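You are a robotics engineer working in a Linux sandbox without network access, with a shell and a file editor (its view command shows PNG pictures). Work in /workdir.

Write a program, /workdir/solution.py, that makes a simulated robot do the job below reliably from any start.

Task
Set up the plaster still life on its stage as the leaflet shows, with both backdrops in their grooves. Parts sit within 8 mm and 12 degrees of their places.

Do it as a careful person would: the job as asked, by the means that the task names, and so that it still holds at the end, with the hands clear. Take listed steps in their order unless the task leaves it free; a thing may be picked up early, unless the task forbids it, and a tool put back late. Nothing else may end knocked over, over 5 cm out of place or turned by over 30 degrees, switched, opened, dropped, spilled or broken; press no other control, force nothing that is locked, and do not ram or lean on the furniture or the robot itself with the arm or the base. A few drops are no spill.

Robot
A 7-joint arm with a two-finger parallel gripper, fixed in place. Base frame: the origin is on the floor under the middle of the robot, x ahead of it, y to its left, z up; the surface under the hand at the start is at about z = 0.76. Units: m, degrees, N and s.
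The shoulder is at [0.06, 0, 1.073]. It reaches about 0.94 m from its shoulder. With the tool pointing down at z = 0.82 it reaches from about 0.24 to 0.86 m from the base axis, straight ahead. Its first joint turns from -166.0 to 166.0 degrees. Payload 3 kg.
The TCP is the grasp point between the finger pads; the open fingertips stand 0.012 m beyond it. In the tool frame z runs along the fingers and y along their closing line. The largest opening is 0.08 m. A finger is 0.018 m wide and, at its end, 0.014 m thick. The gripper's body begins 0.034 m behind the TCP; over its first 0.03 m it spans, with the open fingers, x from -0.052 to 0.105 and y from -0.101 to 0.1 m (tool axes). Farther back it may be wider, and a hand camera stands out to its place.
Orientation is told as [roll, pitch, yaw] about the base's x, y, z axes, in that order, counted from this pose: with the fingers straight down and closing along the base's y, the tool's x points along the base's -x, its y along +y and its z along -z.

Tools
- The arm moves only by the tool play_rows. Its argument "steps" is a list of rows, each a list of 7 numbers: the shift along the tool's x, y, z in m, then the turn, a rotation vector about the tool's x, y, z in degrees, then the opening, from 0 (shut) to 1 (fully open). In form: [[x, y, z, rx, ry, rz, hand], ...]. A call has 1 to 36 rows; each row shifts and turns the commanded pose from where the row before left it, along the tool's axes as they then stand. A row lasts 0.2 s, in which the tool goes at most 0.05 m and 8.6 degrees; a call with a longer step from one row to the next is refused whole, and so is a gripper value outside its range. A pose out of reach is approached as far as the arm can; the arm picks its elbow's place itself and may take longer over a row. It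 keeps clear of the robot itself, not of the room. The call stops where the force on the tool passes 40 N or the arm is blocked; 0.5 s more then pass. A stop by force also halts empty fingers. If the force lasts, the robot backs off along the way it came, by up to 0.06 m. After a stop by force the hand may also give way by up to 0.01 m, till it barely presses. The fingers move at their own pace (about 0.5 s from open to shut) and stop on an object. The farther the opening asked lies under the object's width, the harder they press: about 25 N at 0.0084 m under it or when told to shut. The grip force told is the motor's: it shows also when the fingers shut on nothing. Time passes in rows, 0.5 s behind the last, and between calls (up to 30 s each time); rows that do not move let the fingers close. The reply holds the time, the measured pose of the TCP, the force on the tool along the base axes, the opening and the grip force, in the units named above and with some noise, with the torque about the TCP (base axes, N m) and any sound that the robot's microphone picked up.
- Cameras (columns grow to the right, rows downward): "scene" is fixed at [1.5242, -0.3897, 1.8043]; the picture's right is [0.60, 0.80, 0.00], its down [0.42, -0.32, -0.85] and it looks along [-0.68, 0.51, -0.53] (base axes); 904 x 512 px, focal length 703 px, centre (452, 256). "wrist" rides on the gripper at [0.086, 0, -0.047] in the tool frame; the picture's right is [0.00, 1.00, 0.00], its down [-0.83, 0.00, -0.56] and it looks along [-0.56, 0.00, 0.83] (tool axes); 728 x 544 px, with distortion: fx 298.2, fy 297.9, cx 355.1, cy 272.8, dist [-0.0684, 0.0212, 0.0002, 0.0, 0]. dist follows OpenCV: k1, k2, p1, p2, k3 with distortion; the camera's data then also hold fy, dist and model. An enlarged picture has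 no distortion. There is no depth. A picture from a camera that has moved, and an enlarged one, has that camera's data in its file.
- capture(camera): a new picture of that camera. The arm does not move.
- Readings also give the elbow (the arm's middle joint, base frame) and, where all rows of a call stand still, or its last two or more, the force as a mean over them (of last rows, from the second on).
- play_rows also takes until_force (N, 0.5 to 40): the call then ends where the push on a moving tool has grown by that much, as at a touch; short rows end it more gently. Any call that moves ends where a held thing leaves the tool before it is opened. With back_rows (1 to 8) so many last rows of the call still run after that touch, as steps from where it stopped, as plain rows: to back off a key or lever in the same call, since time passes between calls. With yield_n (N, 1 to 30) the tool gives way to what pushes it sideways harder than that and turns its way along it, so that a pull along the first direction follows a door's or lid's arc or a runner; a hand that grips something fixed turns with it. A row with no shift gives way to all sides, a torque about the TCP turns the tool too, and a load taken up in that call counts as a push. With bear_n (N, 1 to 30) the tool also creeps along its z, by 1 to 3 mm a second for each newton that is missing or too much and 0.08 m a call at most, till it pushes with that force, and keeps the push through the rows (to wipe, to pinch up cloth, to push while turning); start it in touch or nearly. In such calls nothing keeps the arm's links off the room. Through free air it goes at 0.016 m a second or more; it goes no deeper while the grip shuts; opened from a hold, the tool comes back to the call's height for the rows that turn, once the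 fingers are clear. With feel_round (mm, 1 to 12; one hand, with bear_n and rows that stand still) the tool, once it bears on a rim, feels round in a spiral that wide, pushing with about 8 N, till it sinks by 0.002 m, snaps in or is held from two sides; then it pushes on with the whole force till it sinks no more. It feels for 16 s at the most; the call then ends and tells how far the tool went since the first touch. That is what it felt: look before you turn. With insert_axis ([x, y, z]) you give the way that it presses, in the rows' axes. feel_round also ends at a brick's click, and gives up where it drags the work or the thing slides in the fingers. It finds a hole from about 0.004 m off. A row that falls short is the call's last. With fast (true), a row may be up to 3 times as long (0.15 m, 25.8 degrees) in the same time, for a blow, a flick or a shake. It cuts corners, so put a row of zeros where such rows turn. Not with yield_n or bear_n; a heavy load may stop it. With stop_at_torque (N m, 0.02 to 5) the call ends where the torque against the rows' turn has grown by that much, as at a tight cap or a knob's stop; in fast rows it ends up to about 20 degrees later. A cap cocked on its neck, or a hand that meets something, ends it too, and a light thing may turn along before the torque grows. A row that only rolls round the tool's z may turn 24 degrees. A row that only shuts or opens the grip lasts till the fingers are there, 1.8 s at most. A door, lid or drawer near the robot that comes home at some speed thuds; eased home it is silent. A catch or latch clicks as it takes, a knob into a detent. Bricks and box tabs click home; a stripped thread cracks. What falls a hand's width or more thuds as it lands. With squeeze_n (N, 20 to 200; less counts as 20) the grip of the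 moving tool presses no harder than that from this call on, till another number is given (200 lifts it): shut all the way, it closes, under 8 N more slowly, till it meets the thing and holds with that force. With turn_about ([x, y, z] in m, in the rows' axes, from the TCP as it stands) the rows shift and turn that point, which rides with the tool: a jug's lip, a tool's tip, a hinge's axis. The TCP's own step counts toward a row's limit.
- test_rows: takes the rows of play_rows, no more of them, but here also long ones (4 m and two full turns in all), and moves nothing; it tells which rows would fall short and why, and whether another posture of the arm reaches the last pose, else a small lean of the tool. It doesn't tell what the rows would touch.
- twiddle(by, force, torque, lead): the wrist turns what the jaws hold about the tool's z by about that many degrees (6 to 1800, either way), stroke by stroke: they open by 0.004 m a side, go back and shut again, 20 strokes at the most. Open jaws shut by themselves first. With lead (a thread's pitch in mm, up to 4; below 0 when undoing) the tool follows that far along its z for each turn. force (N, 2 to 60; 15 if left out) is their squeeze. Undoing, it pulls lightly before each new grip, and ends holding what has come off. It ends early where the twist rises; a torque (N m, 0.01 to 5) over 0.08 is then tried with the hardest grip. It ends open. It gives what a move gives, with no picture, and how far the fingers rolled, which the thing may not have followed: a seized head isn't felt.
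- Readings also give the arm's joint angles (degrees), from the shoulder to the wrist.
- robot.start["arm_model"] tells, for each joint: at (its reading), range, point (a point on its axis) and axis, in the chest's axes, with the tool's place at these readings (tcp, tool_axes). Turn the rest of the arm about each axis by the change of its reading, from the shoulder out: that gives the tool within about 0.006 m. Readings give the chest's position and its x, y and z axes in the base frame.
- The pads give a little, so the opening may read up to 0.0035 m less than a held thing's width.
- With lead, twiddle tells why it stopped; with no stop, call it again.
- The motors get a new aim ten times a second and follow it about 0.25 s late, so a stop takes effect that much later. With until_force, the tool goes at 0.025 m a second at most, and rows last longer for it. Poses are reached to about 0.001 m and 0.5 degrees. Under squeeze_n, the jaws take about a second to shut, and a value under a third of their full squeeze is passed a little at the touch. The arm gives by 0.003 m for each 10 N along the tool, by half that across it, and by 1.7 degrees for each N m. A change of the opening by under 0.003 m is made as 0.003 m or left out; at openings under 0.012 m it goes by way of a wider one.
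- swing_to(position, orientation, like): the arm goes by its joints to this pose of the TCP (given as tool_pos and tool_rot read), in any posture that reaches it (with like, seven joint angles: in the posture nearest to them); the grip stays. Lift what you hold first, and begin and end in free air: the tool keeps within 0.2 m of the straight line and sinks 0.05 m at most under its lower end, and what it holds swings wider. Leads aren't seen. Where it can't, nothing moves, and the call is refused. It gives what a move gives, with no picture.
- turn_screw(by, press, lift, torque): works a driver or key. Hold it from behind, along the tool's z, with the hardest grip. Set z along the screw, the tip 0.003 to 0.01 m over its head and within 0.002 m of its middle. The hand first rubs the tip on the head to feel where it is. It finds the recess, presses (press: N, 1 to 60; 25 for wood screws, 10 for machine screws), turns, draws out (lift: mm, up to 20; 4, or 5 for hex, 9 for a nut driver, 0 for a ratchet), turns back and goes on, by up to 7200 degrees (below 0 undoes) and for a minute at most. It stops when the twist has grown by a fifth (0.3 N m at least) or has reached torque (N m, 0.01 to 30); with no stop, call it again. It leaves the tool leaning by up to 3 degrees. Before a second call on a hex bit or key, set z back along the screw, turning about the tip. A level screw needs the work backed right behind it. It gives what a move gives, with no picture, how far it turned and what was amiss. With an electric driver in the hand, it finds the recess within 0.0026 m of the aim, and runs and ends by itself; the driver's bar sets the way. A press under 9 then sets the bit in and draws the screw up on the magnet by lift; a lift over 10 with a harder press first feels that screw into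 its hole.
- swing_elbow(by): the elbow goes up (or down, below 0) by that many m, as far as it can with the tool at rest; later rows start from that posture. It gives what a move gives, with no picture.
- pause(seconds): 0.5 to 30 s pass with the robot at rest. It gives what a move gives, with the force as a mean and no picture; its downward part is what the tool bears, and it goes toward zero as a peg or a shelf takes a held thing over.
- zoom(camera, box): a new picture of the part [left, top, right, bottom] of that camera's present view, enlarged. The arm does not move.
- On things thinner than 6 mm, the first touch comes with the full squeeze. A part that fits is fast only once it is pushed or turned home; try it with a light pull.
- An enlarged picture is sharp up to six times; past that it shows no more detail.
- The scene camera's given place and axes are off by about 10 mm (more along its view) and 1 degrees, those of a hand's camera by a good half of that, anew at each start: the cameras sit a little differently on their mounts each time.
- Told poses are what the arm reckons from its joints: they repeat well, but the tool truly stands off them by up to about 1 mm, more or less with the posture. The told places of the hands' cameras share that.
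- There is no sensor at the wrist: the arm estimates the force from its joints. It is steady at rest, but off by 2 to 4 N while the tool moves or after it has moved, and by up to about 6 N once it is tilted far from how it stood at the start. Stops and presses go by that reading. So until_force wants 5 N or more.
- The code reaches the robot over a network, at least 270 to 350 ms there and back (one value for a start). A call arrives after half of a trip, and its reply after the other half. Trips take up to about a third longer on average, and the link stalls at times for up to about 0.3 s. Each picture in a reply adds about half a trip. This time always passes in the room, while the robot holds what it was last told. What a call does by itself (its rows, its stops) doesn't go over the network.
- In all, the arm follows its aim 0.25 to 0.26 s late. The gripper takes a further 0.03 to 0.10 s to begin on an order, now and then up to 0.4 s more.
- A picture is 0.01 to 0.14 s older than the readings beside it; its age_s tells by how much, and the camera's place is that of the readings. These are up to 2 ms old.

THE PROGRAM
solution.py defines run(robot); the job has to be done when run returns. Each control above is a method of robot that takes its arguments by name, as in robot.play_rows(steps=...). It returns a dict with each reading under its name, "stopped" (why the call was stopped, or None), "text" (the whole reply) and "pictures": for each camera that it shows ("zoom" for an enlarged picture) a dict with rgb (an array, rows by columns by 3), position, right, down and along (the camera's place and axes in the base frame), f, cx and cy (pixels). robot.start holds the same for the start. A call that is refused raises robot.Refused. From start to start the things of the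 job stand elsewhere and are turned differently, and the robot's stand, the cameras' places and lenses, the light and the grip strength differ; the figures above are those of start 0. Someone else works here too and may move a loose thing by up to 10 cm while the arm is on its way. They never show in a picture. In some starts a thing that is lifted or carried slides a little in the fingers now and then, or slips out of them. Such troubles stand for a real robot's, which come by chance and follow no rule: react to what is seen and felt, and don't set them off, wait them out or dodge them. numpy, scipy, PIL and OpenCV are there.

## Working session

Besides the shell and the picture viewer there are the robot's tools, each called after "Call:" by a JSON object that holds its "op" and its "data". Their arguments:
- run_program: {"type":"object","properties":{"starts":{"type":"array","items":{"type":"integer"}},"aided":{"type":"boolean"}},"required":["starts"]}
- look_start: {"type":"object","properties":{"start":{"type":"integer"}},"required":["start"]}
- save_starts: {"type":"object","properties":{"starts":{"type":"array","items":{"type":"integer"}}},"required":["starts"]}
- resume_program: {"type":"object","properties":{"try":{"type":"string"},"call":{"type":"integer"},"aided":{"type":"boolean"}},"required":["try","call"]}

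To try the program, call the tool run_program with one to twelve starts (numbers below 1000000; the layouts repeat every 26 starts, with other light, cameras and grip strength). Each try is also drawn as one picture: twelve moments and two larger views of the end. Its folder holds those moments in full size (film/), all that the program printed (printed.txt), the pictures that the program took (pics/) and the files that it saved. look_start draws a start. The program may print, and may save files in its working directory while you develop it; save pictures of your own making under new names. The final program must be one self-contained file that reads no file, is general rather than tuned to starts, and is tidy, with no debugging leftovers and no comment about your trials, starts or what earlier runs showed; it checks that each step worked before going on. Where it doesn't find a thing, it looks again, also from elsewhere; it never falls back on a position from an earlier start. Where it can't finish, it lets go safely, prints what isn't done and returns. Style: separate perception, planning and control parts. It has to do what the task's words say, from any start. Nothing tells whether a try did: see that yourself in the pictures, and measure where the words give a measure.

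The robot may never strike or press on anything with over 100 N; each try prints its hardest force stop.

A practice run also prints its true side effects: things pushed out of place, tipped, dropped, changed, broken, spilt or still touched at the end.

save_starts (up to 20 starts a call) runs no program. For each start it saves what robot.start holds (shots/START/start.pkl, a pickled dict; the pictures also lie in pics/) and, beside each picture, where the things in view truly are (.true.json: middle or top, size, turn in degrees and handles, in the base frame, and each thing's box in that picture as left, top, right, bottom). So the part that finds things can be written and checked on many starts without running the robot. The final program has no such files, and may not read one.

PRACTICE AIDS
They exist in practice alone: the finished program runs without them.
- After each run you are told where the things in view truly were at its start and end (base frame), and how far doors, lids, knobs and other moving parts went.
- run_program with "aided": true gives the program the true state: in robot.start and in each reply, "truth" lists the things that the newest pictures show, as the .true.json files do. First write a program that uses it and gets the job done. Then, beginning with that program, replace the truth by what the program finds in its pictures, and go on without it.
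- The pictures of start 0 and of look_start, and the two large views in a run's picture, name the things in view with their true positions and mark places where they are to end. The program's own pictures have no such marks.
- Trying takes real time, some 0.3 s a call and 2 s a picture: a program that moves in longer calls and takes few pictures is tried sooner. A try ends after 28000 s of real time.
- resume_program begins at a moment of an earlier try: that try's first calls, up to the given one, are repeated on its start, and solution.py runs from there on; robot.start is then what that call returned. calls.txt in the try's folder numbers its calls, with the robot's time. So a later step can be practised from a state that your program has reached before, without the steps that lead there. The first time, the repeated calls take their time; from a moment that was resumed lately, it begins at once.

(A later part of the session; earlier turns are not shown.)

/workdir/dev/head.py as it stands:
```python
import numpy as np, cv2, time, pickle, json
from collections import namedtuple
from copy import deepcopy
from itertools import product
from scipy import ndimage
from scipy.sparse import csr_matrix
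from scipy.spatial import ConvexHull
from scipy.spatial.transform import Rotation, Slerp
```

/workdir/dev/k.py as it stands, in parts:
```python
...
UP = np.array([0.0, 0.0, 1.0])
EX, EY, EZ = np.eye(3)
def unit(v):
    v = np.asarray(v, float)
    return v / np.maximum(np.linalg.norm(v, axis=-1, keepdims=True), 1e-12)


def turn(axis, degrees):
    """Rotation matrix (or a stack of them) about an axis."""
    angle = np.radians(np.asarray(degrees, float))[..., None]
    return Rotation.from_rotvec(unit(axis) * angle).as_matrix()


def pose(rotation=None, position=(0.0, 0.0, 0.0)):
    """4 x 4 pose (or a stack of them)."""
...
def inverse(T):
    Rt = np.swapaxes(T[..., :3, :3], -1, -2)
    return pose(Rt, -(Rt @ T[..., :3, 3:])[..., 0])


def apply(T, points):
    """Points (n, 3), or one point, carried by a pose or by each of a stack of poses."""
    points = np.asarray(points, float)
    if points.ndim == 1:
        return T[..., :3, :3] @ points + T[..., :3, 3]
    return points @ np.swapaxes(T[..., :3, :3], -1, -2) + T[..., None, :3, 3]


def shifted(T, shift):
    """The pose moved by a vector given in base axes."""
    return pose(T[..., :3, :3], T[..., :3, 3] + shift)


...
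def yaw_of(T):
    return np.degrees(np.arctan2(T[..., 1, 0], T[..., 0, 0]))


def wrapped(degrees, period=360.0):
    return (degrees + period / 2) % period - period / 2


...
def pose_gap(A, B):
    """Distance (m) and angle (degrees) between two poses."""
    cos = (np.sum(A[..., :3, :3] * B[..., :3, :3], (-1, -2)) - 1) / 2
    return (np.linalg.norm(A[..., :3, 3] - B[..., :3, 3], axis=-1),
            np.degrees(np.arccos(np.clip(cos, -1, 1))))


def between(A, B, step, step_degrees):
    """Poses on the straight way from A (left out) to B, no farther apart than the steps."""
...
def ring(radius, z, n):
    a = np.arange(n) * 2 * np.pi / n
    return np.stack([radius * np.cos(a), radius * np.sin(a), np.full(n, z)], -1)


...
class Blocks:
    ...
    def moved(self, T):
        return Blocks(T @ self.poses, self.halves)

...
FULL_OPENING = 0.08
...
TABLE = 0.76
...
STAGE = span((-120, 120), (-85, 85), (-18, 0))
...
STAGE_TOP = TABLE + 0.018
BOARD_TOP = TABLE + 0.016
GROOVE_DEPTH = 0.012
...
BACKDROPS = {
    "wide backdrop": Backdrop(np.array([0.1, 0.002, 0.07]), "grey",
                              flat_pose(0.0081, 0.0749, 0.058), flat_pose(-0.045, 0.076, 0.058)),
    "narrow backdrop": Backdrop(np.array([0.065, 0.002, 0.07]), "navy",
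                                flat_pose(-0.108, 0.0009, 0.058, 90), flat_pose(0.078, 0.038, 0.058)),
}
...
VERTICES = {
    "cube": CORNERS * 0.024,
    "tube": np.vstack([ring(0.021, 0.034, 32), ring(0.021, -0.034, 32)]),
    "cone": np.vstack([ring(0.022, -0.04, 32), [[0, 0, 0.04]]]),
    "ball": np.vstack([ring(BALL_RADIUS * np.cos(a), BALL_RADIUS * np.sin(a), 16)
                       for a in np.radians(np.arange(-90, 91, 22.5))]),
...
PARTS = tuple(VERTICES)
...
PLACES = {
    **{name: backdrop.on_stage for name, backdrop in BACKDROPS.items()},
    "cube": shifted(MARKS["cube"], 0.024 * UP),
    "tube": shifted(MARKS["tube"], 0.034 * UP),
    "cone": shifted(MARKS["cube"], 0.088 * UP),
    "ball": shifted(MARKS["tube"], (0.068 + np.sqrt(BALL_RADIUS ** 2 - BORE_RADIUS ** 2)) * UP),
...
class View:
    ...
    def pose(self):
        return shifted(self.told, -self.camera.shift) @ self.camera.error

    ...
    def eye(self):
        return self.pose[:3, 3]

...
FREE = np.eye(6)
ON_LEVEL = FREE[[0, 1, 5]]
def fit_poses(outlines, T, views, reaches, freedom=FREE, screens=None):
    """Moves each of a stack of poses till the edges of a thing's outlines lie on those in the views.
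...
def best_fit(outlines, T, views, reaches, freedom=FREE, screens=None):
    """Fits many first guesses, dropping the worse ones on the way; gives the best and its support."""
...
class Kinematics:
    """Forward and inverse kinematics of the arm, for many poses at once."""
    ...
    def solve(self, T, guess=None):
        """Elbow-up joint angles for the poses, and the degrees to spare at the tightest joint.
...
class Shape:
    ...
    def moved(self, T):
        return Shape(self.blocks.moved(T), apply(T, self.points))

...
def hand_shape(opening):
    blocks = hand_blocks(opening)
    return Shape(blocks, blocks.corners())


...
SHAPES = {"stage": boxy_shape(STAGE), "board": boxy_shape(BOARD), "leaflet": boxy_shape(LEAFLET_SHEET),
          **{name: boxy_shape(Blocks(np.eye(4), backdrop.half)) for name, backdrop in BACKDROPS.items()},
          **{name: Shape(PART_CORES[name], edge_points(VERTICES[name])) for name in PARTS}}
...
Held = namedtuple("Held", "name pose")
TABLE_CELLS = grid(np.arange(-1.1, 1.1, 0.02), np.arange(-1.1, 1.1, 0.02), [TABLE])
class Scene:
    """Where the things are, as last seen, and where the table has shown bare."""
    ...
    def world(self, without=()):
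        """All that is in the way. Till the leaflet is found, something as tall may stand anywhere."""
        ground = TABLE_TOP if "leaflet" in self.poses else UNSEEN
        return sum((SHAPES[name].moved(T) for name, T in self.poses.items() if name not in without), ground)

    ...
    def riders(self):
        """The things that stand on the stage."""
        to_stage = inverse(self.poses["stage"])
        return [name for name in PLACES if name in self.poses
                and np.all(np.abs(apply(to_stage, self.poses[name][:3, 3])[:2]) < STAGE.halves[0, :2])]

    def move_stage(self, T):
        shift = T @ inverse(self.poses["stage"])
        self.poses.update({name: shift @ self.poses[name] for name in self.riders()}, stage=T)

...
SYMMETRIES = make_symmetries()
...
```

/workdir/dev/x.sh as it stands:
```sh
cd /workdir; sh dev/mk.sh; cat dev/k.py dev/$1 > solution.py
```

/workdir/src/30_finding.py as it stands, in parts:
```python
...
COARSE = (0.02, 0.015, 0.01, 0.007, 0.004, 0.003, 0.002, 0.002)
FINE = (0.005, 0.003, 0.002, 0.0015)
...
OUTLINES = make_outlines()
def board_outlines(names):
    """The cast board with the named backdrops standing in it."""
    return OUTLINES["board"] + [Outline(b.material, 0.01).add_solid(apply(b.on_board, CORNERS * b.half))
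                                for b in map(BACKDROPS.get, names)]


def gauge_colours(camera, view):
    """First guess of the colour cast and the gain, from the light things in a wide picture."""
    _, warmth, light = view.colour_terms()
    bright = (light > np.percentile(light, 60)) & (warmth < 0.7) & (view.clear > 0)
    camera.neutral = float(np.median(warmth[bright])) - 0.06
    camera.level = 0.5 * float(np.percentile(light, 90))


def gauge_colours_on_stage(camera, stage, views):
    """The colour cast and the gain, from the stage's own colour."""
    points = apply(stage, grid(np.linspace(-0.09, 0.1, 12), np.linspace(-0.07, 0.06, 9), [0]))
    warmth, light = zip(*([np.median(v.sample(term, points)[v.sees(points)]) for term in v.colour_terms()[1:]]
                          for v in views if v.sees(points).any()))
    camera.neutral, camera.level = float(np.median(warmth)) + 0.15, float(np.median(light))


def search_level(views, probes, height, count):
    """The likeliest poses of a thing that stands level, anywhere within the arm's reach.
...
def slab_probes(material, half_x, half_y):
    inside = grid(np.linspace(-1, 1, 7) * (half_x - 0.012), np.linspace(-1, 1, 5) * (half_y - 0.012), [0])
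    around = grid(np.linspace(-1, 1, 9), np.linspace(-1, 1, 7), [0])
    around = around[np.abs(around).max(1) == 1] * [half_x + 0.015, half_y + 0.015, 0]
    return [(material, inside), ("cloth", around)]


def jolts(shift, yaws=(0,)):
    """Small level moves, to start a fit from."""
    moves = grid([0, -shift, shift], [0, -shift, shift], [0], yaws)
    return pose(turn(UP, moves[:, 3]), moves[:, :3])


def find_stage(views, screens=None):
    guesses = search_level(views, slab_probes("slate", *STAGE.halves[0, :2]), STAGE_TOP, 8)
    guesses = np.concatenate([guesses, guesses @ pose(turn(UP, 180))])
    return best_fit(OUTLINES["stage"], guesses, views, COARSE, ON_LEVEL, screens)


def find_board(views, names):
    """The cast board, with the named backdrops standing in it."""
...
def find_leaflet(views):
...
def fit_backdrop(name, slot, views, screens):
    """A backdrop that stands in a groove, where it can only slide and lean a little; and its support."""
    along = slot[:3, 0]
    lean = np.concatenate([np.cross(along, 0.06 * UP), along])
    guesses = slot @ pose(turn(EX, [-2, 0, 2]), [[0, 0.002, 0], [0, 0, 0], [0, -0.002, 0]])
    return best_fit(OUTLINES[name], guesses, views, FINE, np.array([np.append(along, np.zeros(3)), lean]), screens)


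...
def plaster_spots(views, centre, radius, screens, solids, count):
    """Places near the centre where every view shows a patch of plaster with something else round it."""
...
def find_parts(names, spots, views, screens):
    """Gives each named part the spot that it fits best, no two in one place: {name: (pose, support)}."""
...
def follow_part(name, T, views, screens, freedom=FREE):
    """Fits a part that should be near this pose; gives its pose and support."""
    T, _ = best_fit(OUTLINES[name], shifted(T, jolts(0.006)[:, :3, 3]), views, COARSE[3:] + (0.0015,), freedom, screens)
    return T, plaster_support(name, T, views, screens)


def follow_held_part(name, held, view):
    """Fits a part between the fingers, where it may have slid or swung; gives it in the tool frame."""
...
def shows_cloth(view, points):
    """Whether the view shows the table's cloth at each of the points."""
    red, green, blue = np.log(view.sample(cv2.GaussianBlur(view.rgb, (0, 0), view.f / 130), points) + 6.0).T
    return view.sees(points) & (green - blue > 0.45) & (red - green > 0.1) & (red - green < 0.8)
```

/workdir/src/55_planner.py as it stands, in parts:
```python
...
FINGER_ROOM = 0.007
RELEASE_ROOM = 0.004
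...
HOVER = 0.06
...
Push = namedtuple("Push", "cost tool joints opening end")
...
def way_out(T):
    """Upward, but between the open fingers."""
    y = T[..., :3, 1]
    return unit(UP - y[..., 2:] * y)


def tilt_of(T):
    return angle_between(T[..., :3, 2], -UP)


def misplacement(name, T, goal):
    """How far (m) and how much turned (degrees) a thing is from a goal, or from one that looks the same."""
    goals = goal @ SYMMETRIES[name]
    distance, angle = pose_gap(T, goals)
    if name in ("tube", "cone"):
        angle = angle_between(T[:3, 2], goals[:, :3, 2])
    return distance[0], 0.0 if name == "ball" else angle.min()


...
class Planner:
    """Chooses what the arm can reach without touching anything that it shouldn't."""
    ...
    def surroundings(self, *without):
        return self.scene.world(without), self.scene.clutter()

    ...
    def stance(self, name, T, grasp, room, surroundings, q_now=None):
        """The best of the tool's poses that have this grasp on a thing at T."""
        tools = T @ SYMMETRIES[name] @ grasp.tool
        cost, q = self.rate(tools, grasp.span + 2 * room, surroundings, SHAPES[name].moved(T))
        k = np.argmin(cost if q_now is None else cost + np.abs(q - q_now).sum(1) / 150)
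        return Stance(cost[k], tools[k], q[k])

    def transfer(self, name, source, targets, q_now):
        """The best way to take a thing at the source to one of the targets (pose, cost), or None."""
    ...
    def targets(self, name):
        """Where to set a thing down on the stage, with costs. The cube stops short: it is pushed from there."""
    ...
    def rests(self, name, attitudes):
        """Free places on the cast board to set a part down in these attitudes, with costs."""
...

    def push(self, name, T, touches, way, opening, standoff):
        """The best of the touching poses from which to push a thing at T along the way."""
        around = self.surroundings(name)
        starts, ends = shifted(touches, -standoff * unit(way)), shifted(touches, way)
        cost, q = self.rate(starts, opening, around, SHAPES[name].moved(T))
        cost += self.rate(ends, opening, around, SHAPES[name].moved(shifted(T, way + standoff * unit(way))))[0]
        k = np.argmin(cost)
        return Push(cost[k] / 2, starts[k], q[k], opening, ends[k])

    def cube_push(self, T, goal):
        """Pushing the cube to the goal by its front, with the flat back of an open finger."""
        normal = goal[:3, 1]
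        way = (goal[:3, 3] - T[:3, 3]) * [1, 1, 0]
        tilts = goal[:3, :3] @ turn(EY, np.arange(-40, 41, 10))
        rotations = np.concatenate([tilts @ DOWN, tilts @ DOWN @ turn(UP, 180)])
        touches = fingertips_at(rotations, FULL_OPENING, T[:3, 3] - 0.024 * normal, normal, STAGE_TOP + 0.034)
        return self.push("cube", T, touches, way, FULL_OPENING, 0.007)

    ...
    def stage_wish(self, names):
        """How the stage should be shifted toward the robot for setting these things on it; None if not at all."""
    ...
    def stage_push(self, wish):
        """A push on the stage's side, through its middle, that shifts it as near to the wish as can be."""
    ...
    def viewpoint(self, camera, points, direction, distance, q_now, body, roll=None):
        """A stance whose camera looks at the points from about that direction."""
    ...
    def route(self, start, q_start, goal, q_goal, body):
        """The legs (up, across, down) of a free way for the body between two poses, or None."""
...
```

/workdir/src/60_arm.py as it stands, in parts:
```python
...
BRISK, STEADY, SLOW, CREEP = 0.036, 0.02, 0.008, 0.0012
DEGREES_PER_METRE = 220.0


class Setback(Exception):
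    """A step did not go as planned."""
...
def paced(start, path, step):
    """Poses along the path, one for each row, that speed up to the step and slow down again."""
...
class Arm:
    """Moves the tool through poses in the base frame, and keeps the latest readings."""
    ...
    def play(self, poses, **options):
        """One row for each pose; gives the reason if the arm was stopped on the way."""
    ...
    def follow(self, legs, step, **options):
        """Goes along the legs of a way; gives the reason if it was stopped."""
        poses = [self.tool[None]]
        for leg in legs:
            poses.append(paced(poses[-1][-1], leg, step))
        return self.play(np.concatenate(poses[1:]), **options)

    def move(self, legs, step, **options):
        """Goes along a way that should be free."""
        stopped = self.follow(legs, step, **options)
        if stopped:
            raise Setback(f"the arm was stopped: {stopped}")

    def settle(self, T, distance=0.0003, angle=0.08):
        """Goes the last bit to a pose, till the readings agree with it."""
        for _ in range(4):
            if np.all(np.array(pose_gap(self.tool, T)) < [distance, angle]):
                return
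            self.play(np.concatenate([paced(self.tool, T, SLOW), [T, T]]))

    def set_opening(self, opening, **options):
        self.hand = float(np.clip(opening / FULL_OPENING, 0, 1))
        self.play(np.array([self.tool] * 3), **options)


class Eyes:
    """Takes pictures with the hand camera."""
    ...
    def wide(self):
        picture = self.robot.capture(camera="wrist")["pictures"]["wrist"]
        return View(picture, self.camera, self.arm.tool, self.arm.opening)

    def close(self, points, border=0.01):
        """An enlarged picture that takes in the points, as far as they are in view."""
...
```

```bash
cd /workdir && cat >> src/60_arm.py <<'EOF'


class Mover:
    """Takes the hand, and what it holds, along free routes."""

    def __init__(self, arm, planner):
        self.arm, self.planner, self.scene = arm, planner, planner.scene

    def body(self):
        hand, held = hand_shape(self.arm.opening), self.scene.held
        return hand + SHAPES[held.name].moved(held.pose) if held else hand

    def _route(self, stance, height):
        goal = shifted(stance.tool, height * way_out(stance.tool))
        q_goal = self.planner.kinematics.solve(goal, stance.joints)[0][0]
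        return self.planner.route(self.arm.tool, self.arm.joints, goal, q_goal, self.body())

    def go(self, stance, height=0.0, stop_above=False):
        """Goes to a height above a stance, or only to where the way down to it begins."""
        legs = self._route(stance, height)
        if legs is None:
            raise Setback("there is no free route")
        steps = [STEADY, BRISK, STEADY]
        self.arm.move(legs[:2] if stop_above else legs, steps)

    def face(self, camera, points, direction, distance, roll=None):
        """Brings the camera to look at the points; tells whether that could be done."""
        stance = self.planner.viewpoint(camera, points, direction, distance, self.arm.joints, self.body(), roll)
        legs = None if stance.tool is None else self._route(stance, 0.0)
        if legs is not None:
            self.arm.move(legs, [STEADY, BRISK, STEADY])
        return legs is not None

    def slide(self, T, step=SLOW, **options):
        """Goes straight to a pose near the things, and gives up if it meets anything."""
        self.arm.move([between(self.arm.tool, T, 0.01, 5)], step, until_force=GUARD_FORCE, **options)

    def rise(self, height, step=SLOW):
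        self.arm.move([shifted(self.arm.tool, height * way_out(self.arm.tool))], step)
EOF
python3 - <<'EOF'
p='/workdir/src/60_arm.py'; s=open(p).read()
s=s.replace('''DEGREES_PER_METRE = 220.0
''','''DEGREES_PER_METRE = 220.0
GUARD_FORCE, TOUCH_FORCE = 11.0, 6.0
''')
s=s.replace('''        """Goes along the legs of a way; gives the reason if it was stopped."""
        poses = [self.tool[None]]
        for leg in legs:
            poses.append(paced(poses[-1][-1], leg, step))
''','''        """Goes along the legs of a way, with one step or one for each leg; gives the reason if it was stopped."""
        poses = [self.tool[None]]
        for leg, leg_step in zip(legs, np.resize(step, len(legs))):
            poses.append(paced(poses[-1][-1], leg, leg_step))
''')
s=s.replace('''        steps = [STEADY, BRISK, STEADY]
        self.arm.move(legs[:2] if stop_above else legs, steps)
''','''        self.arm.move(legs[:2] if stop_above else legs, [STEADY, BRISK, STEADY])
''')
s=s.replace('''    def settle(self, T, distance=0.0003, angle=0.08):
        """Goes the last bit to a pose, till the readings agree with it."""
        for _ in range(4):''','''    def settle(self, T, distance=0.0006, angle=0.15):
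        """Goes the last bit to a pose, till the readings agree with it."""
        for _ in range(2):''')
open(p,'w').write(s)
EOF
cat > src/70_lookout.py <<'EOF'


# ======================================================================================
# Looking about: keeps the scene up to date
# ======================================================================================

STAGE_SUPPORT, BOARD_SUPPORT, LEAFLET_SUPPORT, BACKDROP_SUPPORT, PART_SUPPORT = 0.33, 0.2, 0.22, 0.22, 0.42

# How the camera leans (outward, sideways), how far off it is and how the wrist is turned.
CALIBRATION_VIEWS = ((0.9, 0.0, 0.45, 0), (0.55, 0.45, 0.36, 70), (0.5, -0.45, 0.36, -80),
                     (0.1, 0.0, 0.3, -170), (0.3, 0.4, 0.3, -120))
SEARCH_LEANS = ((0.0, 0.5), (0.4, 0.0), (0.0, -0.5), (-0.15, 0.0))
CLOSE_LEANS = ((0.2, 0.45), (0.2, -0.45))


class Lookout:
    """Moves the camera about, and puts what it finds into the scene."""

    def __init__(self, eyes, mover):
        self.eyes, self.mover, self.camera = eyes, mover, eyes.camera
        self.planner, self.scene = mover.planner, mover.scene

    def points_of(self, name):
        return apply(self.scene.poses[name], SHAPES[name].points[::7])

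    def screens(self, *without):
        screens, held = self.scene.screens(without), self.scene.held
        return screens + SHAPES[held.name].blocks.moved(self.mover.arm.tool @ held.pose) if held else screens

    def sight(self, point, out, side):
        outward = self.planner.outward(point)
        return out * outward + side * np.cross(UP, outward) - UP

    def views_of(self, points, leans, distance, border):
        """Enlarged pictures of the points, from as many of these sides as can be reached."""
        views = []
        for out, side in leans:
            if self.mover.face(self.camera, points, self.sight(points.mean(0), out, side), distance):
                views.append(self.eyes.close(points, border))
        if not views:
            raise Setback("there is no place to look from")
        return views

    def overviews(self, azimuths):
        """Wide pictures from high up, toward each of these sides in turn."""
        for azimuth in azimuths:
            way = turn(UP, azimuth) @ EX
            if self.mover.face(self.camera, (0.62 * way + TABLE * UP)[None], 0.25 * way - UP, 0.66, roll=0):
                yield self.eyes.wide()

    def note_table(self, views):
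        for view in views:
            near = np.linalg.norm(TABLE_CELLS - view.eye, axis=1) < 1.0
            self.scene.bare[near] |= shows_cloth(view, TABLE_CELLS[near])
        self.scene.bare |= self.scene.world().blocks[1:].distance(TABLE_CELLS) < 0.002

    def survey(self):
        """Finds the stage, the leaflet and the cast board with its backdrops, and calibrates the camera."""
        views = []
        for view in self.overviews((75, 30, 52, 0, -45, 120, -95, 160)):
            views.append(view)
            if len(views) < 2:
                continue
            gauge_colours(self.camera, views[0])
            stage, support = find_stage(views)
            if support < STAGE_SUPPORT:
                continue
            gauge_colours_on_stage(self.camera, stage, views)
            leaflet, leaflet_support = find_leaflet(views)
            board, board_support = find_board(views, BACKDROPS)
            trace("overview", support, leaflet_support, board_support)
            if leaflet_support > LEAFLET_SUPPORT and board_support > BOARD_SUPPORT / 2:
                break
        else:
            raise Setback("the stage, the cast board and the leaflet were not all found")
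        self.scene.poses.update(stage=stage, leaflet=leaflet, board=board)
        self.scene.poses.update({name: board @ backdrop.on_board for name, backdrop in BACKDROPS.items()})
        self.calibrate()
        self.scene.poses["leaflet"] = fit_poses(OUTLINES["leaflet"], leaflet, views, COARSE, ON_LEVEL)[0]
        self.scene.poses["board"] = find_board(views, BACKDROPS)[0]
        self.note_table(views)
        self.search_parts(self.examine_board(list(BACKDROPS), SEARCH_LEANS, 0.3))

    def calibrate(self):
        for _ in range(3):
            stage, points, views = self.scene.poses["stage"], self.points_of("stage"), []
            for out, side, distance, roll in CALIBRATION_VIEWS:
                if self.mover.face(self.camera, points, self.sight(stage[:3, 3], out, side), distance, roll):
                    views.append(self.eyes.close(points, 0.02))
            stage, support = calibrate(self.camera, stage, views)
            trace("calibration", support, len(views), self.camera.error[:3, 3] * 1000)
            if support > 0.55:
                self.scene.poses["stage"] = stage
                gauge_colours_on_stage(self.camera, stage, views)
                self.note_table(views)
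                return
            self.camera.error = np.eye(4)
            self.search_stage()
        raise Setback("the camera could not be calibrated")

    def check_stage(self):
        """Whether the stage shows near where it was, from where the hand is now."""
        stage, screens = self.scene.poses["stage"], self.screens()
        view = self.eyes.close(self.points_of("stage"))
        T, support = best_fit(OUTLINES["stage"], stage @ jolts(0.004), [view], FINE + (0.001,), ON_LEVEL, screens)
        trace("stage", support, (T - stage)[:2, 3] * 1000, wrapped(yaw_of(T) - yaw_of(stage)))
        if support > STAGE_SUPPORT:
            self.scene.move_stage(T)
        return support > STAGE_SUPPORT

    def search_stage(self):
        """Looks for the stage round where it was, then all over."""
        points = self.points_of("stage")
        for attempt in range(2):
            if attempt == 0:
                views = self.views_of(points, ((0.25, 0.2), (0.25, -0.2)), 0.42, 0.11)
            else:
                views = list(self.overviews((75, 40, 5)))
            stage = self.scene.poses["stage"]
            T, support = find_stage(views, self.screens(*self.scene.riders()), near=stage)
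            trace("stage search", support, (T - stage)[:2, 3] * 1000)
            if support > STAGE_SUPPORT:
                self.scene.move_stage(T)
                if "leaflet" in self.scene.poses:
                    self.note_table(views)
                return
        raise Setback("the stage was not found")

    def examine_board(self, standing, leans, radius):
        """Measures the cast board and the backdrops that stand in it; gives the views."""
        poses = self.scene.poses
        points = apply(poses["board"], ring(radius, 0.04, 12) * [1, 0.8, 1])
        views = self.views_of(points, leans, 0.42, 0.0)
        board, support = best_fit(board_outlines(standing), poses["board"] @ jolts(0.01), views, COARSE, ON_LEVEL)
        if support < BOARD_SUPPORT:
            views += list(self.overviews((75, 35)))
            board, support = find_board(views, standing)
        if support < BOARD_SUPPORT:
            raise Setback("the cast board was not found")
        poses.update({name: board @ BACKDROPS[name].on_board for name in standing})
        poses["board"] = fit_poses(OUTLINES["board"], board, views, FINE, ON_LEVEL, self.screens())[0]
        for name in standing:
            slot = poses["board"] @ BACKDROPS[name].on_board
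            T, seen = fit_backdrop(name, slot, views, self.screens(name))
            trace(name, seen, support, (inverse(slot) @ T)[:3, 3] * 1000)
            poses[name] = slot @ pose(None, (inverse(slot) @ T)[:3, 3] * EX)
        self.note_table(views)
        return views

    def search_parts(self, views, centre=None, radius=0.36):
        """Finds in the views the parts whose places are not known."""
        missing = [name for name in PARTS if name not in self.scene.poses
                   and not (self.scene.held and self.scene.held.name == name)]
        centre = self.scene.poses["board"][:3, 3] if centre is None else centre
        screens = self.screens("leaflet")
        solids = self.scene.world().blocks
        if missing:
            spots = plaster_spots(views, centre, radius, screens, solids, len(missing) + 4)
            for name, (T, support) in find_parts(missing, spots, views, screens).items():
                trace("found", name, support, T[:3, 3])
                if support > PART_SUPPORT:
                    self.scene.poses[name] = T

    def hunt_part(self, name, near):
        """Looks for a part round a point, then round the board, the stage and the leaflet."""
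        board, stage, leaflet = (self.scene.poses[thing][:3, 3] for thing in ("board", "stage", "leaflet"))
        places = [(near, 0.2)] if near is not None else []
        places += [(board, 0.3), (stage, 0.26), ((board + stage) / 2, 0.2), (leaflet, 0.26), (1.5 * board - 0.5 * stage, 0.2),
                   (1.7 * stage - 0.7 * board, 0.3)]
        for centre, radius in places:
            centre = np.append(centre[:2], BOARD_TOP)
            views = self.views_of(centre + ring(0.85 * radius, 0.02, 12), SEARCH_LEANS, 0.2 + 0.75 * radius, 0.0)
            self.note_table(views)
            self.search_parts(views, centre, 1.15 * radius)
            if name in self.scene.poses:
                return
        raise Setback(f"the {name} was not found")

    def check_part(self, name, views=None, freedom=FREE):
        """Whether the part shows near where it was; by default from where the hand is now."""
        T = self.scene.poses[name]
        views = views or [self.eyes.close(self.points_of(name), 0.025)]
        fit, support = follow_part(name, T, views, self.screens(name), freedom)
        trace("check", name, support, (fit - T)[:3, 3] * 1000, pose_gap(fit, T)[1])
        if support > PART_SUPPORT:
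            self.scene.poses[name] = fit
        return support > PART_SUPPORT

    def examine_part(self, name):
        """Measures a part from close by, and looks for it if it isn't where it was."""
        near = None
        for _ in range(3):
            if name not in self.scene.poses:
                self.hunt_part(name, near)
            near = self.scene.poses[name][:3, 3]
            views = self.views_of(self.points_of(name), CLOSE_LEANS, 0.27, 0.07)
            if self.check_part(name, views):
                return
            del self.scene.poses[name]
            self.search_parts(views, near, 0.12)
        raise Setback(f"the {name} could not be made out")

    def check_held(self):
        """Measures how the held part sits between the fingers."""
        name, held = self.scene.held
        view = self.eyes.close(apply(self.mover.arm.tool @ held, VERTICES[name]), 0.018)
        fit, support = follow_held_part(name, held, view)
        trace("held", name, support, (fit - held)[:3, 3] * 1000, pose_gap(fit, held)[1])
        if support > 0.3:
            self.scene.held = Held(name, fit)
EOF
python3 - <<'EOF'
p='/workdir/src/30_finding.py'; s=open(p).read()
s=s.replace('''def find_stage(views, screens=None):
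    guesses = search_level(views, slab_probes("slate", *STAGE.halves[0, :2]), STAGE_TOP, 8)
    guesses = np.concatenate([guesses, guesses @ pose(turn(UP, 180))])
''','''def find_stage(views, screens=None, near=None):
    """The stage anywhere in the views, with first guesses also round a pose where it is expected."""
    guesses = search_level(views, slab_probes("slate", *STAGE.halves[0, :2]), STAGE_TOP, 8)
    guesses = np.concatenate([guesses, guesses @ pose(turn(UP, 180))])
    if near is not None:
        guesses = np.concatenate([guesses, near @ jolts(0.025)])
''')
open(p,'w').write(s)
EOF
cat > src/80_job.py <<'EOF'


# ======================================================================================
# The job
# ======================================================================================

PLACE_DISTANCE, PLACE_ANGLE = 0.006, 9.0
SEATED = 0.004
MOST_SETBACKS = 14


class Job:
    """Sets up the still life, step by step as the leaflet shows."""

    def __init__(self, robot):
        self.scene = Scene()
        self.planner = Planner(Kinematics(robot.start), self.scene)
        self.arm = Arm(robot)
        self.mover = Mover(self.arm, self.planner)
        self.lookout = Lookout(Eyes(robot, self.arm), self.mover)
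        self.stage_judged = None

    def in_place(self, name):
        poses = self.scene.poses
        if name not in poses or "stage" not in poses:
            return False
        distance, angle = misplacement(name, poses[name], poses["stage"] @ PLACES[name])
        return distance < PLACE_DISTANCE and angle < PLACE_ANGLE

    def to_do(self):
        return [name for name in PLACES if not self.in_place(name)]

    def run(self):
        self.lookout.survey()
        setbacks = 0
        while self.to_do() or not self.inspect():
            try:
                self.bring_stage_near()
                self.step(self.to_do()[0])
            except Setback as setback:
                print(f"Setback: {setback}.")
                setbacks += 1
                if setbacks > MOST_SETBACKS:
                    raise
                self.let_go()

    def step(self, name):
        trace("STEP", name)
        if name in BACKDROPS:
            self.set_backdrop(name)
        else:
            self.set_part(name)

    # ---------------------------------------------------------------- the stage

    def bring_stage_near(self):
        """Pushes the stage toward the robot if the steps to come would be out of easy reach."""
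        stage = self.scene.poses["stage"]
        if self.stage_judged is not None and pose_gap(stage, self.stage_judged)[0] < 0.008:
            return
        wish = self.planner.stage_wish(self.to_do())
        trace("wish", wish)
        if wish is not None:
            goal, inward = stage[:3, 3] + wish, unit(wish)
            for _ in range(6):
                wish = goal - self.scene.poses["stage"][:3, 3]
                push = self.planner.stage_push(wish) if wish @ inward > 0.005 else None
                if push is None or push.tool is None:
                    break
                trace("stage push", push.cost, (push.end - push.tool)[:3, 3] * 1000, tilt_of(push.tool), push.joints[3])
                self.arm.set_opening(push.opening)
                self.mover.go(push, HOVER)
                if self.lookout.check_stage():
                    self.shove(push, 25.0)
                self.lookout.search_stage()
        self.stage_judged = self.scene.poses["stage"]

    def shove(self, push, force):
        """Lowers the fingertips beside a thing, pushes it, and draws back and up."""
        self.mover.slide(push.tool)
        self.arm.follow([push.end], 0.003, until_force=force)
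        back = unit(push.tool[:3, 3] - push.end[:3, 3])
        self.arm.move([shifted(self.arm.tool, 0.006 * back), shifted(self.arm.tool, 0.006 * back + HOVER * UP)], SLOW)

    # ---------------------------------------------------------------- taking and letting go

    def take(self, name, grasp):
        """From above the thing: lowers the open hand, grips, checks the grip and lifts."""
        tools = self.scene.poses[name] @ self.turn_of(name, self.scene.poses[name], grasp.tool) @ grasp.tool
        self.mover.slide(shifted(tools, 0.035 * way_out(tools)))
        self.mover.slide(tools)
        self.arm.settle(tools)
        held = inverse(self.arm.tool) @ self.scene.poses[name]
        self.arm.set_opening(0.0)
        trace("grip", name, self.arm.opening, grasp.width, self.arm.force)
        if not -0.006 < self.arm.opening - grasp.width < 0.006 or self.arm.opening < 0.002:
            self.arm.set_opening(grasp.span + 2 * FINGER_ROOM)
            raise Setback(f"the fingers did not close on the {name} as expected")
        held[1, 3] = 0.0
        self.scene.held, self.grasp = Held(name, held), grasp
        del self.scene.poses[name]
        self.arm.move([shifted(self.arm.tool, 0.016 * UP), shifted(self.arm.tool, 0.04 * UP)], [0.004, SLOW])

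    def turn_of(self, name, T, grasp_tool):
        """Of the thing's like-looking turns, the one for which the grasp is nearest to the hand's attitude."""
        angle = pose_gap(T @ SYMMETRIES[name] @ grasp_tool, self.arm.tool)[1]
        return SYMMETRIES[name][np.argmin(angle)]

    def holds(self):
        return self.scene.held is not None and self.arm.opening > max(0.002, 0.4 * self.grasp.width)

    def release(self):
        name, held = self.scene.held
        self.scene.poses[name] = self.arm.tool @ held
        self.scene.held = None
        self.arm.set_opening(max(self.arm.opening, self.grasp.span) + 2 * RELEASE_ROOM)
        self.mover.rise(HOVER)

    def carry_to(self, target, hover):
        """Brings the held thing above its target, a function of the scene; gives the tool's pose there."""
        name = self.scene.held.name
        for arrived in (False, True, True, True):
            grasp = self.grasp._replace(tool=inverse(self.scene.held.pose))
            stance = self.planner.stance(name, target(), grasp, RELEASE_ROOM, self.planner.surroundings(), self.arm.joints)
            trace("carry", stance.cost, tilt_of(stance.tool), stance.joints[3])
            if not np.isfinite(stance.cost):
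                raise Setback(f"the {name} can't be set down as it is held")
            distance, angle = pose_gap(shifted(stance.tool, hover * way_out(stance.tool)), self.arm.tool)
            if distance < 0.004 and angle < 3:
                break
            self.mover.go(stance, hover, stop_above=not arrived)
            if not self.holds():
                raise Setback(f"the {name} slipped out of the fingers")
            if self.on_stage(target()) and not self.lookout.check_stage():
                self.lookout.search_stage()
            if name in PARTS:
                self.lookout.check_held()
        return stance.tool

    def on_stage(self, T):
        return np.all(np.abs(apply(inverse(self.scene.poses["stage"]), T[:3, 3])[:2]) < STAGE.halves[0, :2])

    def let_go(self):
        """After a setback: frees the hand, setting down what it still holds, and draws it up."""
        if self.holds():
            name = self.scene.held.name
            if name in BACKDROPS:
                self.insert(lambda: self.scene.poses["board"] @ BACKDROPS[name].on_board)
            else:
                self.set_down(lambda: self.taken_from)
            return
        if self.scene.held:
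            self.last_near = self.arm.tool[:3, 3]
            self.scene.held = None
        self.arm.follow([shifted(self.arm.tool, 0.05 * way_out(self.arm.tool))], SLOW)

    # ---------------------------------------------------------------- the backdrops

    def set_backdrop(self, name):
        standing = [other for other in BACKDROPS if other not in self.scene.riders()]
        self.lookout.examine_board(standing, CLOSE_LEANS, 0.19)
        plan = self.planner.transfer(name, self.scene.poses[name], self.planner.targets(name), self.arm.joints)
        if plan is None:
            raise Setback(f"there is no way to move the {name}")
        trace("plan", plan.cost, plan.grasp.tool[:3, 3], tilt_of(plan.pick.tool))
        self.arm.set_opening(plan.grasp.span + 2 * FINGER_ROOM)
        self.mover.go(plan.pick, 0.04)
        self.take(name, plan.grasp)
        self.scene.held = Held(name, inverse(plan.grasp.tool))
        self.insert(lambda: self.scene.poses["stage"] @ PLACES[name])

    def insert(self, slot):
        """Lowers the held backdrop into a groove, feeling for it if need be, and lets go."""
        name = self.scene.held.name
        for attempt in range(3):
            seated = self.carry_to(slot, GROOVE_DEPTH + 0.012)
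            above = shifted(seated, (GROOVE_DEPTH + 0.004) * UP)
            self.mover.slide(above, 0.004)
            self.arm.settle(above)
            self.arm.follow([shifted(above, -(GROOVE_DEPTH + 0.006) * UP)], CREEP, until_force=TOUCH_FORCE)
            trace("down", (inverse(seated) @ self.arm.tool)[:3, 3] * 1000, self.arm.force)
            if self.arm.tool[2, 3] - seated[2, 3] > SEATED:
                self.arm.play(np.array([self.arm.tool] * 5), bear_n=8, feel_round=4,
                              insert_axis=(-self.arm.tool[2, :3]).tolist())
                trace("felt", (inverse(seated) @ self.arm.tool)[:3, 3] * 1000, self.arm.force, self.arm.reply["stopped"])
            if self.arm.tool[2, 3] - seated[2, 3] < SEATED:
                self.arm.follow([shifted(self.arm.tool, -0.003 * UP)], CREEP, until_force=TOUCH_FORCE)
                self.release()
                self.scene.poses[name] = slot()
                return
            self.arm.move([shifted(self.arm.tool, 0.02 * UP)], SLOW)
        raise Setback(f"the {name} did not go into its groove")

    # ---------------------------------------------------------------- the plaster parts

    def set_part(self, name):
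        self.arm.set_opening(FULL_OPENING)
        self.lookout.examine_part(name)
        source = self.scene.poses[name]
        if name == "cube" and self.cube_is_pushable():
            return self.push_cube()
        plan = self.planner.transfer(name, source, self.planner.targets(name), self.arm.joints)
        direct = plan is not None and (plan.cost < 9 or not self.needs_standing_up(name))
        if not direct:
            upright = self.scene.poses["board"][:3, :3] @ turn(UP, [0, 40] if name in ("cube", "prism") else [0])
            plan = self.planner.transfer(name, source, self.planner.rests(name, upright), self.arm.joints) or plan
        if plan is None:
            raise Setback(f"there is no way to move the {name}")
        trace("plan", direct, plan.cost, plan.grasp.tool[:3, 3], tilt_of(plan.pick.tool), plan.pick.joints[3])
        self.arm.set_opening(plan.grasp.span + 2 * FINGER_ROOM)
        self.mover.go(plan.pick, HOVER)
        if not self.lookout.check_part(name, freedom=ON_LEVEL):
            raise Setback(f"the {name} is not where it was")
        self.taken_from = self.scene.poses[name]
        self.take(name, plan.grasp)
        if self.on_stage(plan.target):
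            on_stage = inverse(self.scene.poses["stage"]) @ plan.target
            self.set_down(lambda: self.scene.poses["stage"] @ on_stage)
            if name == "cube" and self.cube_is_pushable():
                self.push_cube()
        else:
            self.set_down(lambda: plan.target)

    def needs_standing_up(self, name):
        return name not in ("cube", "ball") and abs(self.scene.poses[name][2, 2]) < 0.98

    def set_down(self, target):
        name = self.scene.held.name
        tool = self.carry_to(target, 0.025)
        self.mover.slide(shifted(tool, 0.006 * UP), 0.004)
        press = 0.0 if name == "ball" else 0.0015
        self.arm.follow([shifted(tool, -press * UP)], CREEP, until_force=TOUCH_FORCE)
        trace("set down", (self.arm.tool - tool)[:3, 3] * 1000, self.arm.force)
        self.release()
        self.scene.poses[name] = target()
        if not self.lookout.check_part(name, freedom=ON_LEVEL):
            self.lookout.examine_part(name)
        trace("placed", name, misplacement(name, self.scene.poses[name], target()))

    def cube_is_pushable(self):
        """Whether the cube stands on the stage, in line before its square."""
        goal = self.scene.poses["stage"] @ PLACES["cube"]
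        side, short, height = apply(inverse(goal), self.scene.poses["cube"][:3, 3])
        angle = misplacement("cube", self.scene.poses["cube"], goal)[1]
        return -0.11 < short < 0 and abs(side) < 0.004 - 0.3 * short and abs(height) < 0.006 and angle < 25

    def push_cube(self):
        """Slides the cube into the corner between the backdrops, where the hand has no room to hold it."""
        self.arm.set_opening(FULL_OPENING)
        for _ in range(4):
            goal, cube = self.scene.poses["stage"] @ PLACES["cube"], self.scene.poses["cube"]
            way = goal[:3, 3] - cube[:3, 3]
            if way @ goal[:3, 1] < 0.002 or not self.cube_is_pushable():
                break
            if np.linalg.norm(way) > 0.03:
                goal = shifted(goal, -0.018 * goal[:3, 1])
            push = self.planner.cube_push(cube, goal, self.arm.joints)
            if not np.isfinite(push.cost):
                raise Setback("the cube can't be pushed to its place")
            self.mover.go(push, 0.03)
            self.shove(push, GUARD_FORCE)
            self.scene.poses["cube"] = goal
            if not self.lookout.check_stage():
                self.lookout.search_stage()
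            if not self.lookout.check_part("cube", freedom=ON_LEVEL):
                self.lookout.examine_part("cube")
            trace("pushed", (inverse(self.scene.poses["stage"] @ PLACES["cube"]) @ self.scene.poses["cube"])[:3, 3] * 1000)

    # ---------------------------------------------------------------- the end

    def inspect(self):
        """Looks over the finished stage; tells whether all is in place."""
        self.arm.set_opening(FULL_OPENING)
        self.lookout.views_of(self.lookout.points_of("stage"), CLOSE_LEANS[:1], 0.36, 0.03)
        return True


def run(robot):
    job = Job(robot)
    try:
        job.run()
    except Setback as setback:
        print(f"Gave up: {setback}.")
    print("Not done: " + ", ".join(job.to_do()) + "." if job.to_do() else "The still life is set up.")
EOF
python3 - <<'EOF'
p='/workdir/src/55_planner.py'; s=open(p).read()
s=s.replace('''    def push(self, name, T, touches, way, opening, standoff):''','''    def push(self, name, T, touches, way, opening, standoff, q_now=None):''')
s=s.replace('''        k = np.argmin(cost)
        return Push(''','''        k = cheapest(cost, q, q_now)
        return Push(''')
s=s.replace('''        k = np.argmin(cost if q_now is None else cost + np.abs(q - q_now).sum(1) / 150)
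''','''        k = cheapest(cost, q, q_now)
''')
s=s.replace('''def misplacement(''','''def cheapest(cost, q, q_now):
    """The number of the best choice, counting also how far the joints have to go."""
    return np.argmin(cost if q_now is None else cost + np.abs(q - q_now).sum(1) / 150)


def misplacement(''')
s=s.replace("def cube_push(self, T, goal):","def cube_push(self, T, goal, q_now=None):").replace("way, FULL_OPENING, 0.007)","way, FULL_OPENING, 0.007, q_now)")
open(p,'w').write(s)
EOF
cat >> dev/head.py <<'EOF'
def trace(*a): pass
EOF
cat > dev/wrap.py <<'EOF'


import inspect as _inspect, traceback as _tb
_LOG=[]; _STATE={'t':0,'calls':0}
def _fmt(x):
    if isinstance(x,np.ndarray): return np.array2string(x,precision=3 if np.abs(x).max()<1.5 else 1,suppress_small=True,separator=',').replace(' ','')
    if isinstance(x,(float,np.floating)): return '%.3g'%x
    if isinstance(x,tuple): return '('+','.join(map(_fmt,x))+')'
    return str(x)[:90]
def trace(*a): _STATE['f'].write('%4d %4.0fs '%(_STATE['calls'],_STATE['t'])+' '.join(map(_fmt,a))+'\n'); _STATE['f'].flush()
class _Proxy:
    def __init__(s,r): s.r=r; s.start=r.start; s.Refused=r.Refused
    def __getattr__(s,n):
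        def call(**kw):
            rep=getattr(s.r,n)(**kw); _STATE['calls']+=1; _STATE['t']=rep.get('time_s',_STATE['t']); job=_STATE['job']
            if n in('capture','zoom'):
                _LOG.append(dict(call=_STATE['calls'],who=[f.function for f in _inspect.stack(0)[1:7]],tool=job.arm.tool,opening=job.arm.opening,truth=rep.get('truth'),
                    poses=dict(job.scene.poses),held=job.scene.held and tuple(job.scene.held),camera=dict(job.lookout.camera.__dict__)))
            elif rep.get('stopped') and 'as much as was asked' not in rep['stopped']: trace('STOP',rep['stopped'])
            return rep
        return call
_Job=Job; _run=run
class Job(_Job):
    def __init__(s,robot): _STATE['job']=s; super().__init__(robot)
_print=print
def print(*a): _print(*a); trace('PRINT',*a)
def run(robot):
    _STATE['f']=open('trace.txt','w'); t0=time.time()
    try: _run(_Proxy(robot))
    except Exception: _STATE['f'].write(_tb.format_exc()); raise
    finally:
        trace('real',time.time()-t0,'cpu',time.process_time()); pickle.dump((_LOG,_STATE['job'].scene.bare),open('log.pkl','wb'))
EOF
sh dev/x.sh wrap.py; python3 -c "import solution"
```

```text
(no output)
```

Call:
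{"op": "run_program", "data": {"starts": [14,22,10], "aided": true}}

```text
start 14: the program ran to its end; ended at 553 s after 239 calls; force stops 0; side effects: none; picture: runs/012_start14/film.png
truly, at the start (base frame, m): still-life stage middle [0.511, 0.542, 0.769], turned -177.0 degrees; wide backdrop middle [0.098, 0.606, 0.834], turned 2.0 degrees; narrow backdrop middle [0.222, 0.572, 0.834], turned 2.0 degrees; plaster cube middle [0.215, 0.444, 0.8], turned -94.0 degrees; plaster tube middle [0.123, 0.452, 0.81], turned 109.0 degrees; plaster cone middle [0.19, 0.514, 0.816], turned -168.0 degrees; plaster ball middle [0.259, 0.521, 0.798], turned 27.0 degrees; plaster prism middle [0.281, 0.624, 0.802], turned -120.0 degrees; cast board middle [0.145, 0.531, 0.768], turned 2.0 degrees
truly, at the end (base frame, m): still-life stage middle [0.511, 0.543, 0.769], turned -177.0 degrees; wide backdrop middle [0.506, 0.464, 0.836], turned 3.0 degrees; narrow backdrop middle [0.538, 0.489, 0.844], turned 3.0 degrees; plaster cube middle [0.215, 0.444, 0.8], turned -94.0 degrees; plaster tube middle [0.123, 0.452, 0.81], turned 109.0 degrees; plaster cone middle [0.186, 0.589, 0.816], turned -172.0 degrees; plaster ball middle [0.259, 0.521, 0.798], turned 27.0 degrees; plaster prism middle [0.282, 0.624, 0.802], turned -120.0 degrees; cast board middle [0.145, 0.531, 0.768], turned 2.0 degrees; still-life leaflet middle [0.268, 0.79, 0.893], turned 0.0 degrees
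truly, parts that move: sharpener crank turns from 0 (shut) to 360 (open) degrees: 0 at the start, 0 to 0 on the way, 0 at the end; plain ear cup turns from 0 (shut) to 95 (open) degrees: 0 at the start, 0 to 0 on the way, 0 at the end; eraser case lid turns from 0 (shut) to 120 (open) degrees: -0 at the start, -0 to -0 on the way, -0 at the end
Setback: the arm was stopped: stopped in row 5: the held thing left the tool; the commanded pose is now the measured one.
Setback: the arm was stopped: stopped in row 19: the held thing left the tool; the commanded pose is now the measured one.
Setback: the fingers did not close on the narrow backdrop as expected.
Setback: the fingers did not close on the narrow backdrop as expected.
Setback: the fingers did not close on the narrow backdrop as expected.
Setback: the fingers did not close on the narrow backdrop as expected.
Setback: the fingers did not close on the narrow backdrop as expected.
Setback: the fingers did not close on the narrow backdrop as expected.
Setback: the fingers did not close on the narrow backdrop as expected.
Setback: the fingers did not close on the narrow backdrop as expected.
Setback: the fingers did not close on the narrow backdrop as expected.
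Setback: the fingers did not close on the narrow backdrop as expected.
Setback: the fingers did not close on the narrow backdrop as expected.
Setback: the fingers did not close on the narrow backdrop as expected.
Setback: the fingers did not close on the narrow backdrop as expected.
Gave up: the fingers did not close on the narrow backdrop as expected.
Not done: narrow backdrop, cube, tube, cone, ball, prism.

start 22: the program ran to its end; ended at 988 s after 356 calls; force stops 0; side effects: none; picture: runs/012_start22/film.png
truly, at the start (base frame, m): still-life stage middle [0.402, 0.541, 0.769], turned -158.0 degrees; wide backdrop middle [0.025, 0.631, 0.834], turned 0.0 degrees; narrow backdrop middle [0.148, 0.593, 0.834], turned 0.0 degrees; plaster cube middle [0.114, 0.431, 0.792], turned -24.0 degrees; plaster tube middle [0.032, 0.54, 0.81], turned -79.0 degrees; plaster cone middle [-0.062, 0.427, 0.805], turned -50.0 degrees; plaster ball middle [0.174, 0.675, 0.782], turned 117.0 degrees; plaster prism middle [0.139, 0.539, 0.802], turned -125.0 degrees; cast board middle [0.07, 0.555, 0.768], turned 0.0 degrees; shavings tray middle [-0.099, 0.8, 0.783], turned 0.0 degrees; still-life leaflet middle [0.168, 0.79, 0.893], turned 0.0 degrees; sharpener crank middle [-0.187, 0.8, 0.811], turned to 0.0 degrees (shut 0.0, open 360.0)
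truly, at the end (base frame, m): still-life stage middle [0.402, 0.541, 0.769], turned -158.0 degrees; wide backdrop middle [0.422, 0.469, 0.836], turned 22.0 degrees; narrow backdrop middle [0.502, 0.581, 0.836], turned 112.0 degrees; plaster cube middle [0.454, 0.539, 0.802], turned 52.0 degrees; plaster tube middle [0.353, 0.498, 0.812], turned 20.0 degrees; plaster cone middle [0.453, 0.538, 0.866], turned -101.0 degrees; plaster ball middle [0.174, 0.675, 0.782], turned 117.0 degrees; plaster prism middle [0.139, 0.539, 0.802], turned -125.0 degrees; still-life leaflet middle [0.168, 0.79, 0.893], turned 0.0 degrees; cast board middle [0.07, 0.555, 0.768], turned 0.0 degrees; eraser case lid middle [0.42, 0.897, 0.787], turned to -0.0 degrees (shut 0.0, open 120.0); eraser case middle [0.42, 0.9, 0.773], turned 0.0 degrees; sharpener crank middle [-0.187, 0.8, 0.811], turned to 0.0 degrees (shut 0.0, open 360.0); white block eraser middle [0.33, 1.025, 0.77], turned 6.0 degrees; ruler middle [0.2, 1.07, 0.761], turned 88.0 degrees; wooden tool tray middle [0.37, 1.05, 0.769], turned 0.0 degrees
truly, parts that move: sharpener crank turns from 0 (shut) to 360 (open) degrees: 0 at the start, 0 to 0 on the way, 0 at the end; plain ear cup turns from 0 (shut) to 95 (open) degrees: 0 at the start, 0 to 0 on the way, 0 at the end; eraser case lid turns from 0 (shut) to 120 (open) degrees: -0 at the start, -0 to -0 on the way, -0 at the end; keyed ear cup turns from 0 (shut) to 95 (open) degrees: 0 at the start, 0 to 0 on the way, 0 at the end; headphones power key slides from 0 (shut) to 1 (open) mm: -0 at the start, -0 to -0 on the way, -0 at the end
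Setback: the tube could not be made out.
Setback: the cone is not where it was.
Setback: the cone is not where it was.
Setback: the cone is not where it was.
Setback: the ball is not where it was.
Setback: the ball is not where it was.
Setback: the ball is not where it was.
Setback: the ball is not where it was.
Setback: the ball is not where it was.
Setback: the ball is not where it was.
Setback: the ball is not where it was.
Setback: the ball is not where it was.
Setback: the ball is not where it was.
Setback: the ball is not where it was.
Setback: the ball is not where it was.
Gave up: the ball is not where it was.
Not done: ball, prism.

start 10: the program ran to its end; ended at 271 s after 83 calls; force stops 0; side effects: sl side is still touched; picture: runs/012_start10/film.png
truly, at the start (base frame, m): still-life stage middle [0.603, 0.556, 0.769], turned -5.0 degrees; wide backdrop middle [0.179, 0.606, 0.834], turned -3.0 degrees; narrow backdrop middle [0.3, 0.562, 0.834], turned -3.0 degrees; plaster cube middle [0.154, 0.444, 0.8], turned 27.0 degrees; plaster tube middle [0.066, 0.565, 0.81], turned 166.0 degrees; plaster cone middle [0.07, 0.469, 0.816], turned 73.0 degrees; plaster ball middle [0.162, 0.555, 0.798], turned 39.0 degrees; plaster prism middle [0.287, 0.502, 0.802], turned -146.0 degrees; cast board middle [0.22, 0.528, 0.768], turned -3.0 degrees; still-life leaflet middle [0.318, 0.79, 0.893], turned 0.0 degrees
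truly, at the end (base frame, m): still-life stage middle [0.601, 0.556, 0.769], turned -6.0 degrees; wide backdrop middle [0.616, 0.629, 0.836], turned -6.0 degrees; narrow backdrop middle [0.494, 0.573, 0.858], turned 84.0 degrees; plaster cube middle [0.154, 0.444, 0.8], turned 27.0 degrees; plaster tube middle [0.066, 0.565, 0.81], turned 166.0 degrees; plaster cone middle [0.07, 0.469, 0.816], turned 73.0 degrees; plaster ball middle [0.162, 0.555, 0.798], turned 39.0 degrees; plaster prism middle [0.287, 0.502, 0.802], turned -146.0 degrees; still-life leaflet middle [0.318, 0.79, 0.893], turned 0.0 degrees; cast board middle [0.22, 0.528, 0.768], turned -3.0 degrees; eraser case lid middle [0.57, 0.897, 0.787], turned to -0.0 degrees (shut 0.0, open 120.0); eraser case middle [0.57, 0.9, 0.773], turned 0.0 degrees; folding headphones middle [0.838, 0.818, 0.784], turned 0.0 degrees; plain ear cup middle [0.851, 0.78, 0.801], turned to 0.0 degrees (shut 0.0, open 95.0)
truly, parts that move: sharpener crank turns from 0 (shut) to 360 (open) degrees: 0 at the start, 0 to 0 on the way, 0 at the end; eraser case lid turns from 0 (shut) to 120 (open) degrees: -0 at the start, -0 to -0 on the way, -0 at the end; plain ear cup turns from 0 (shut) to 95 (open) degrees: 0 at the start, 0 to 0 on the way, 0 at the end; keyed ear cup turns from 0 (shut) to 95 (open) degrees: 0 at the start, 0 to 0 on the way, 0 at the end
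Setback: the narrow backdrop did not go into its groove.
Gave up: there is no free route.
Not done: narrow backdrop, cube, tube, cone, ball, prism.
```

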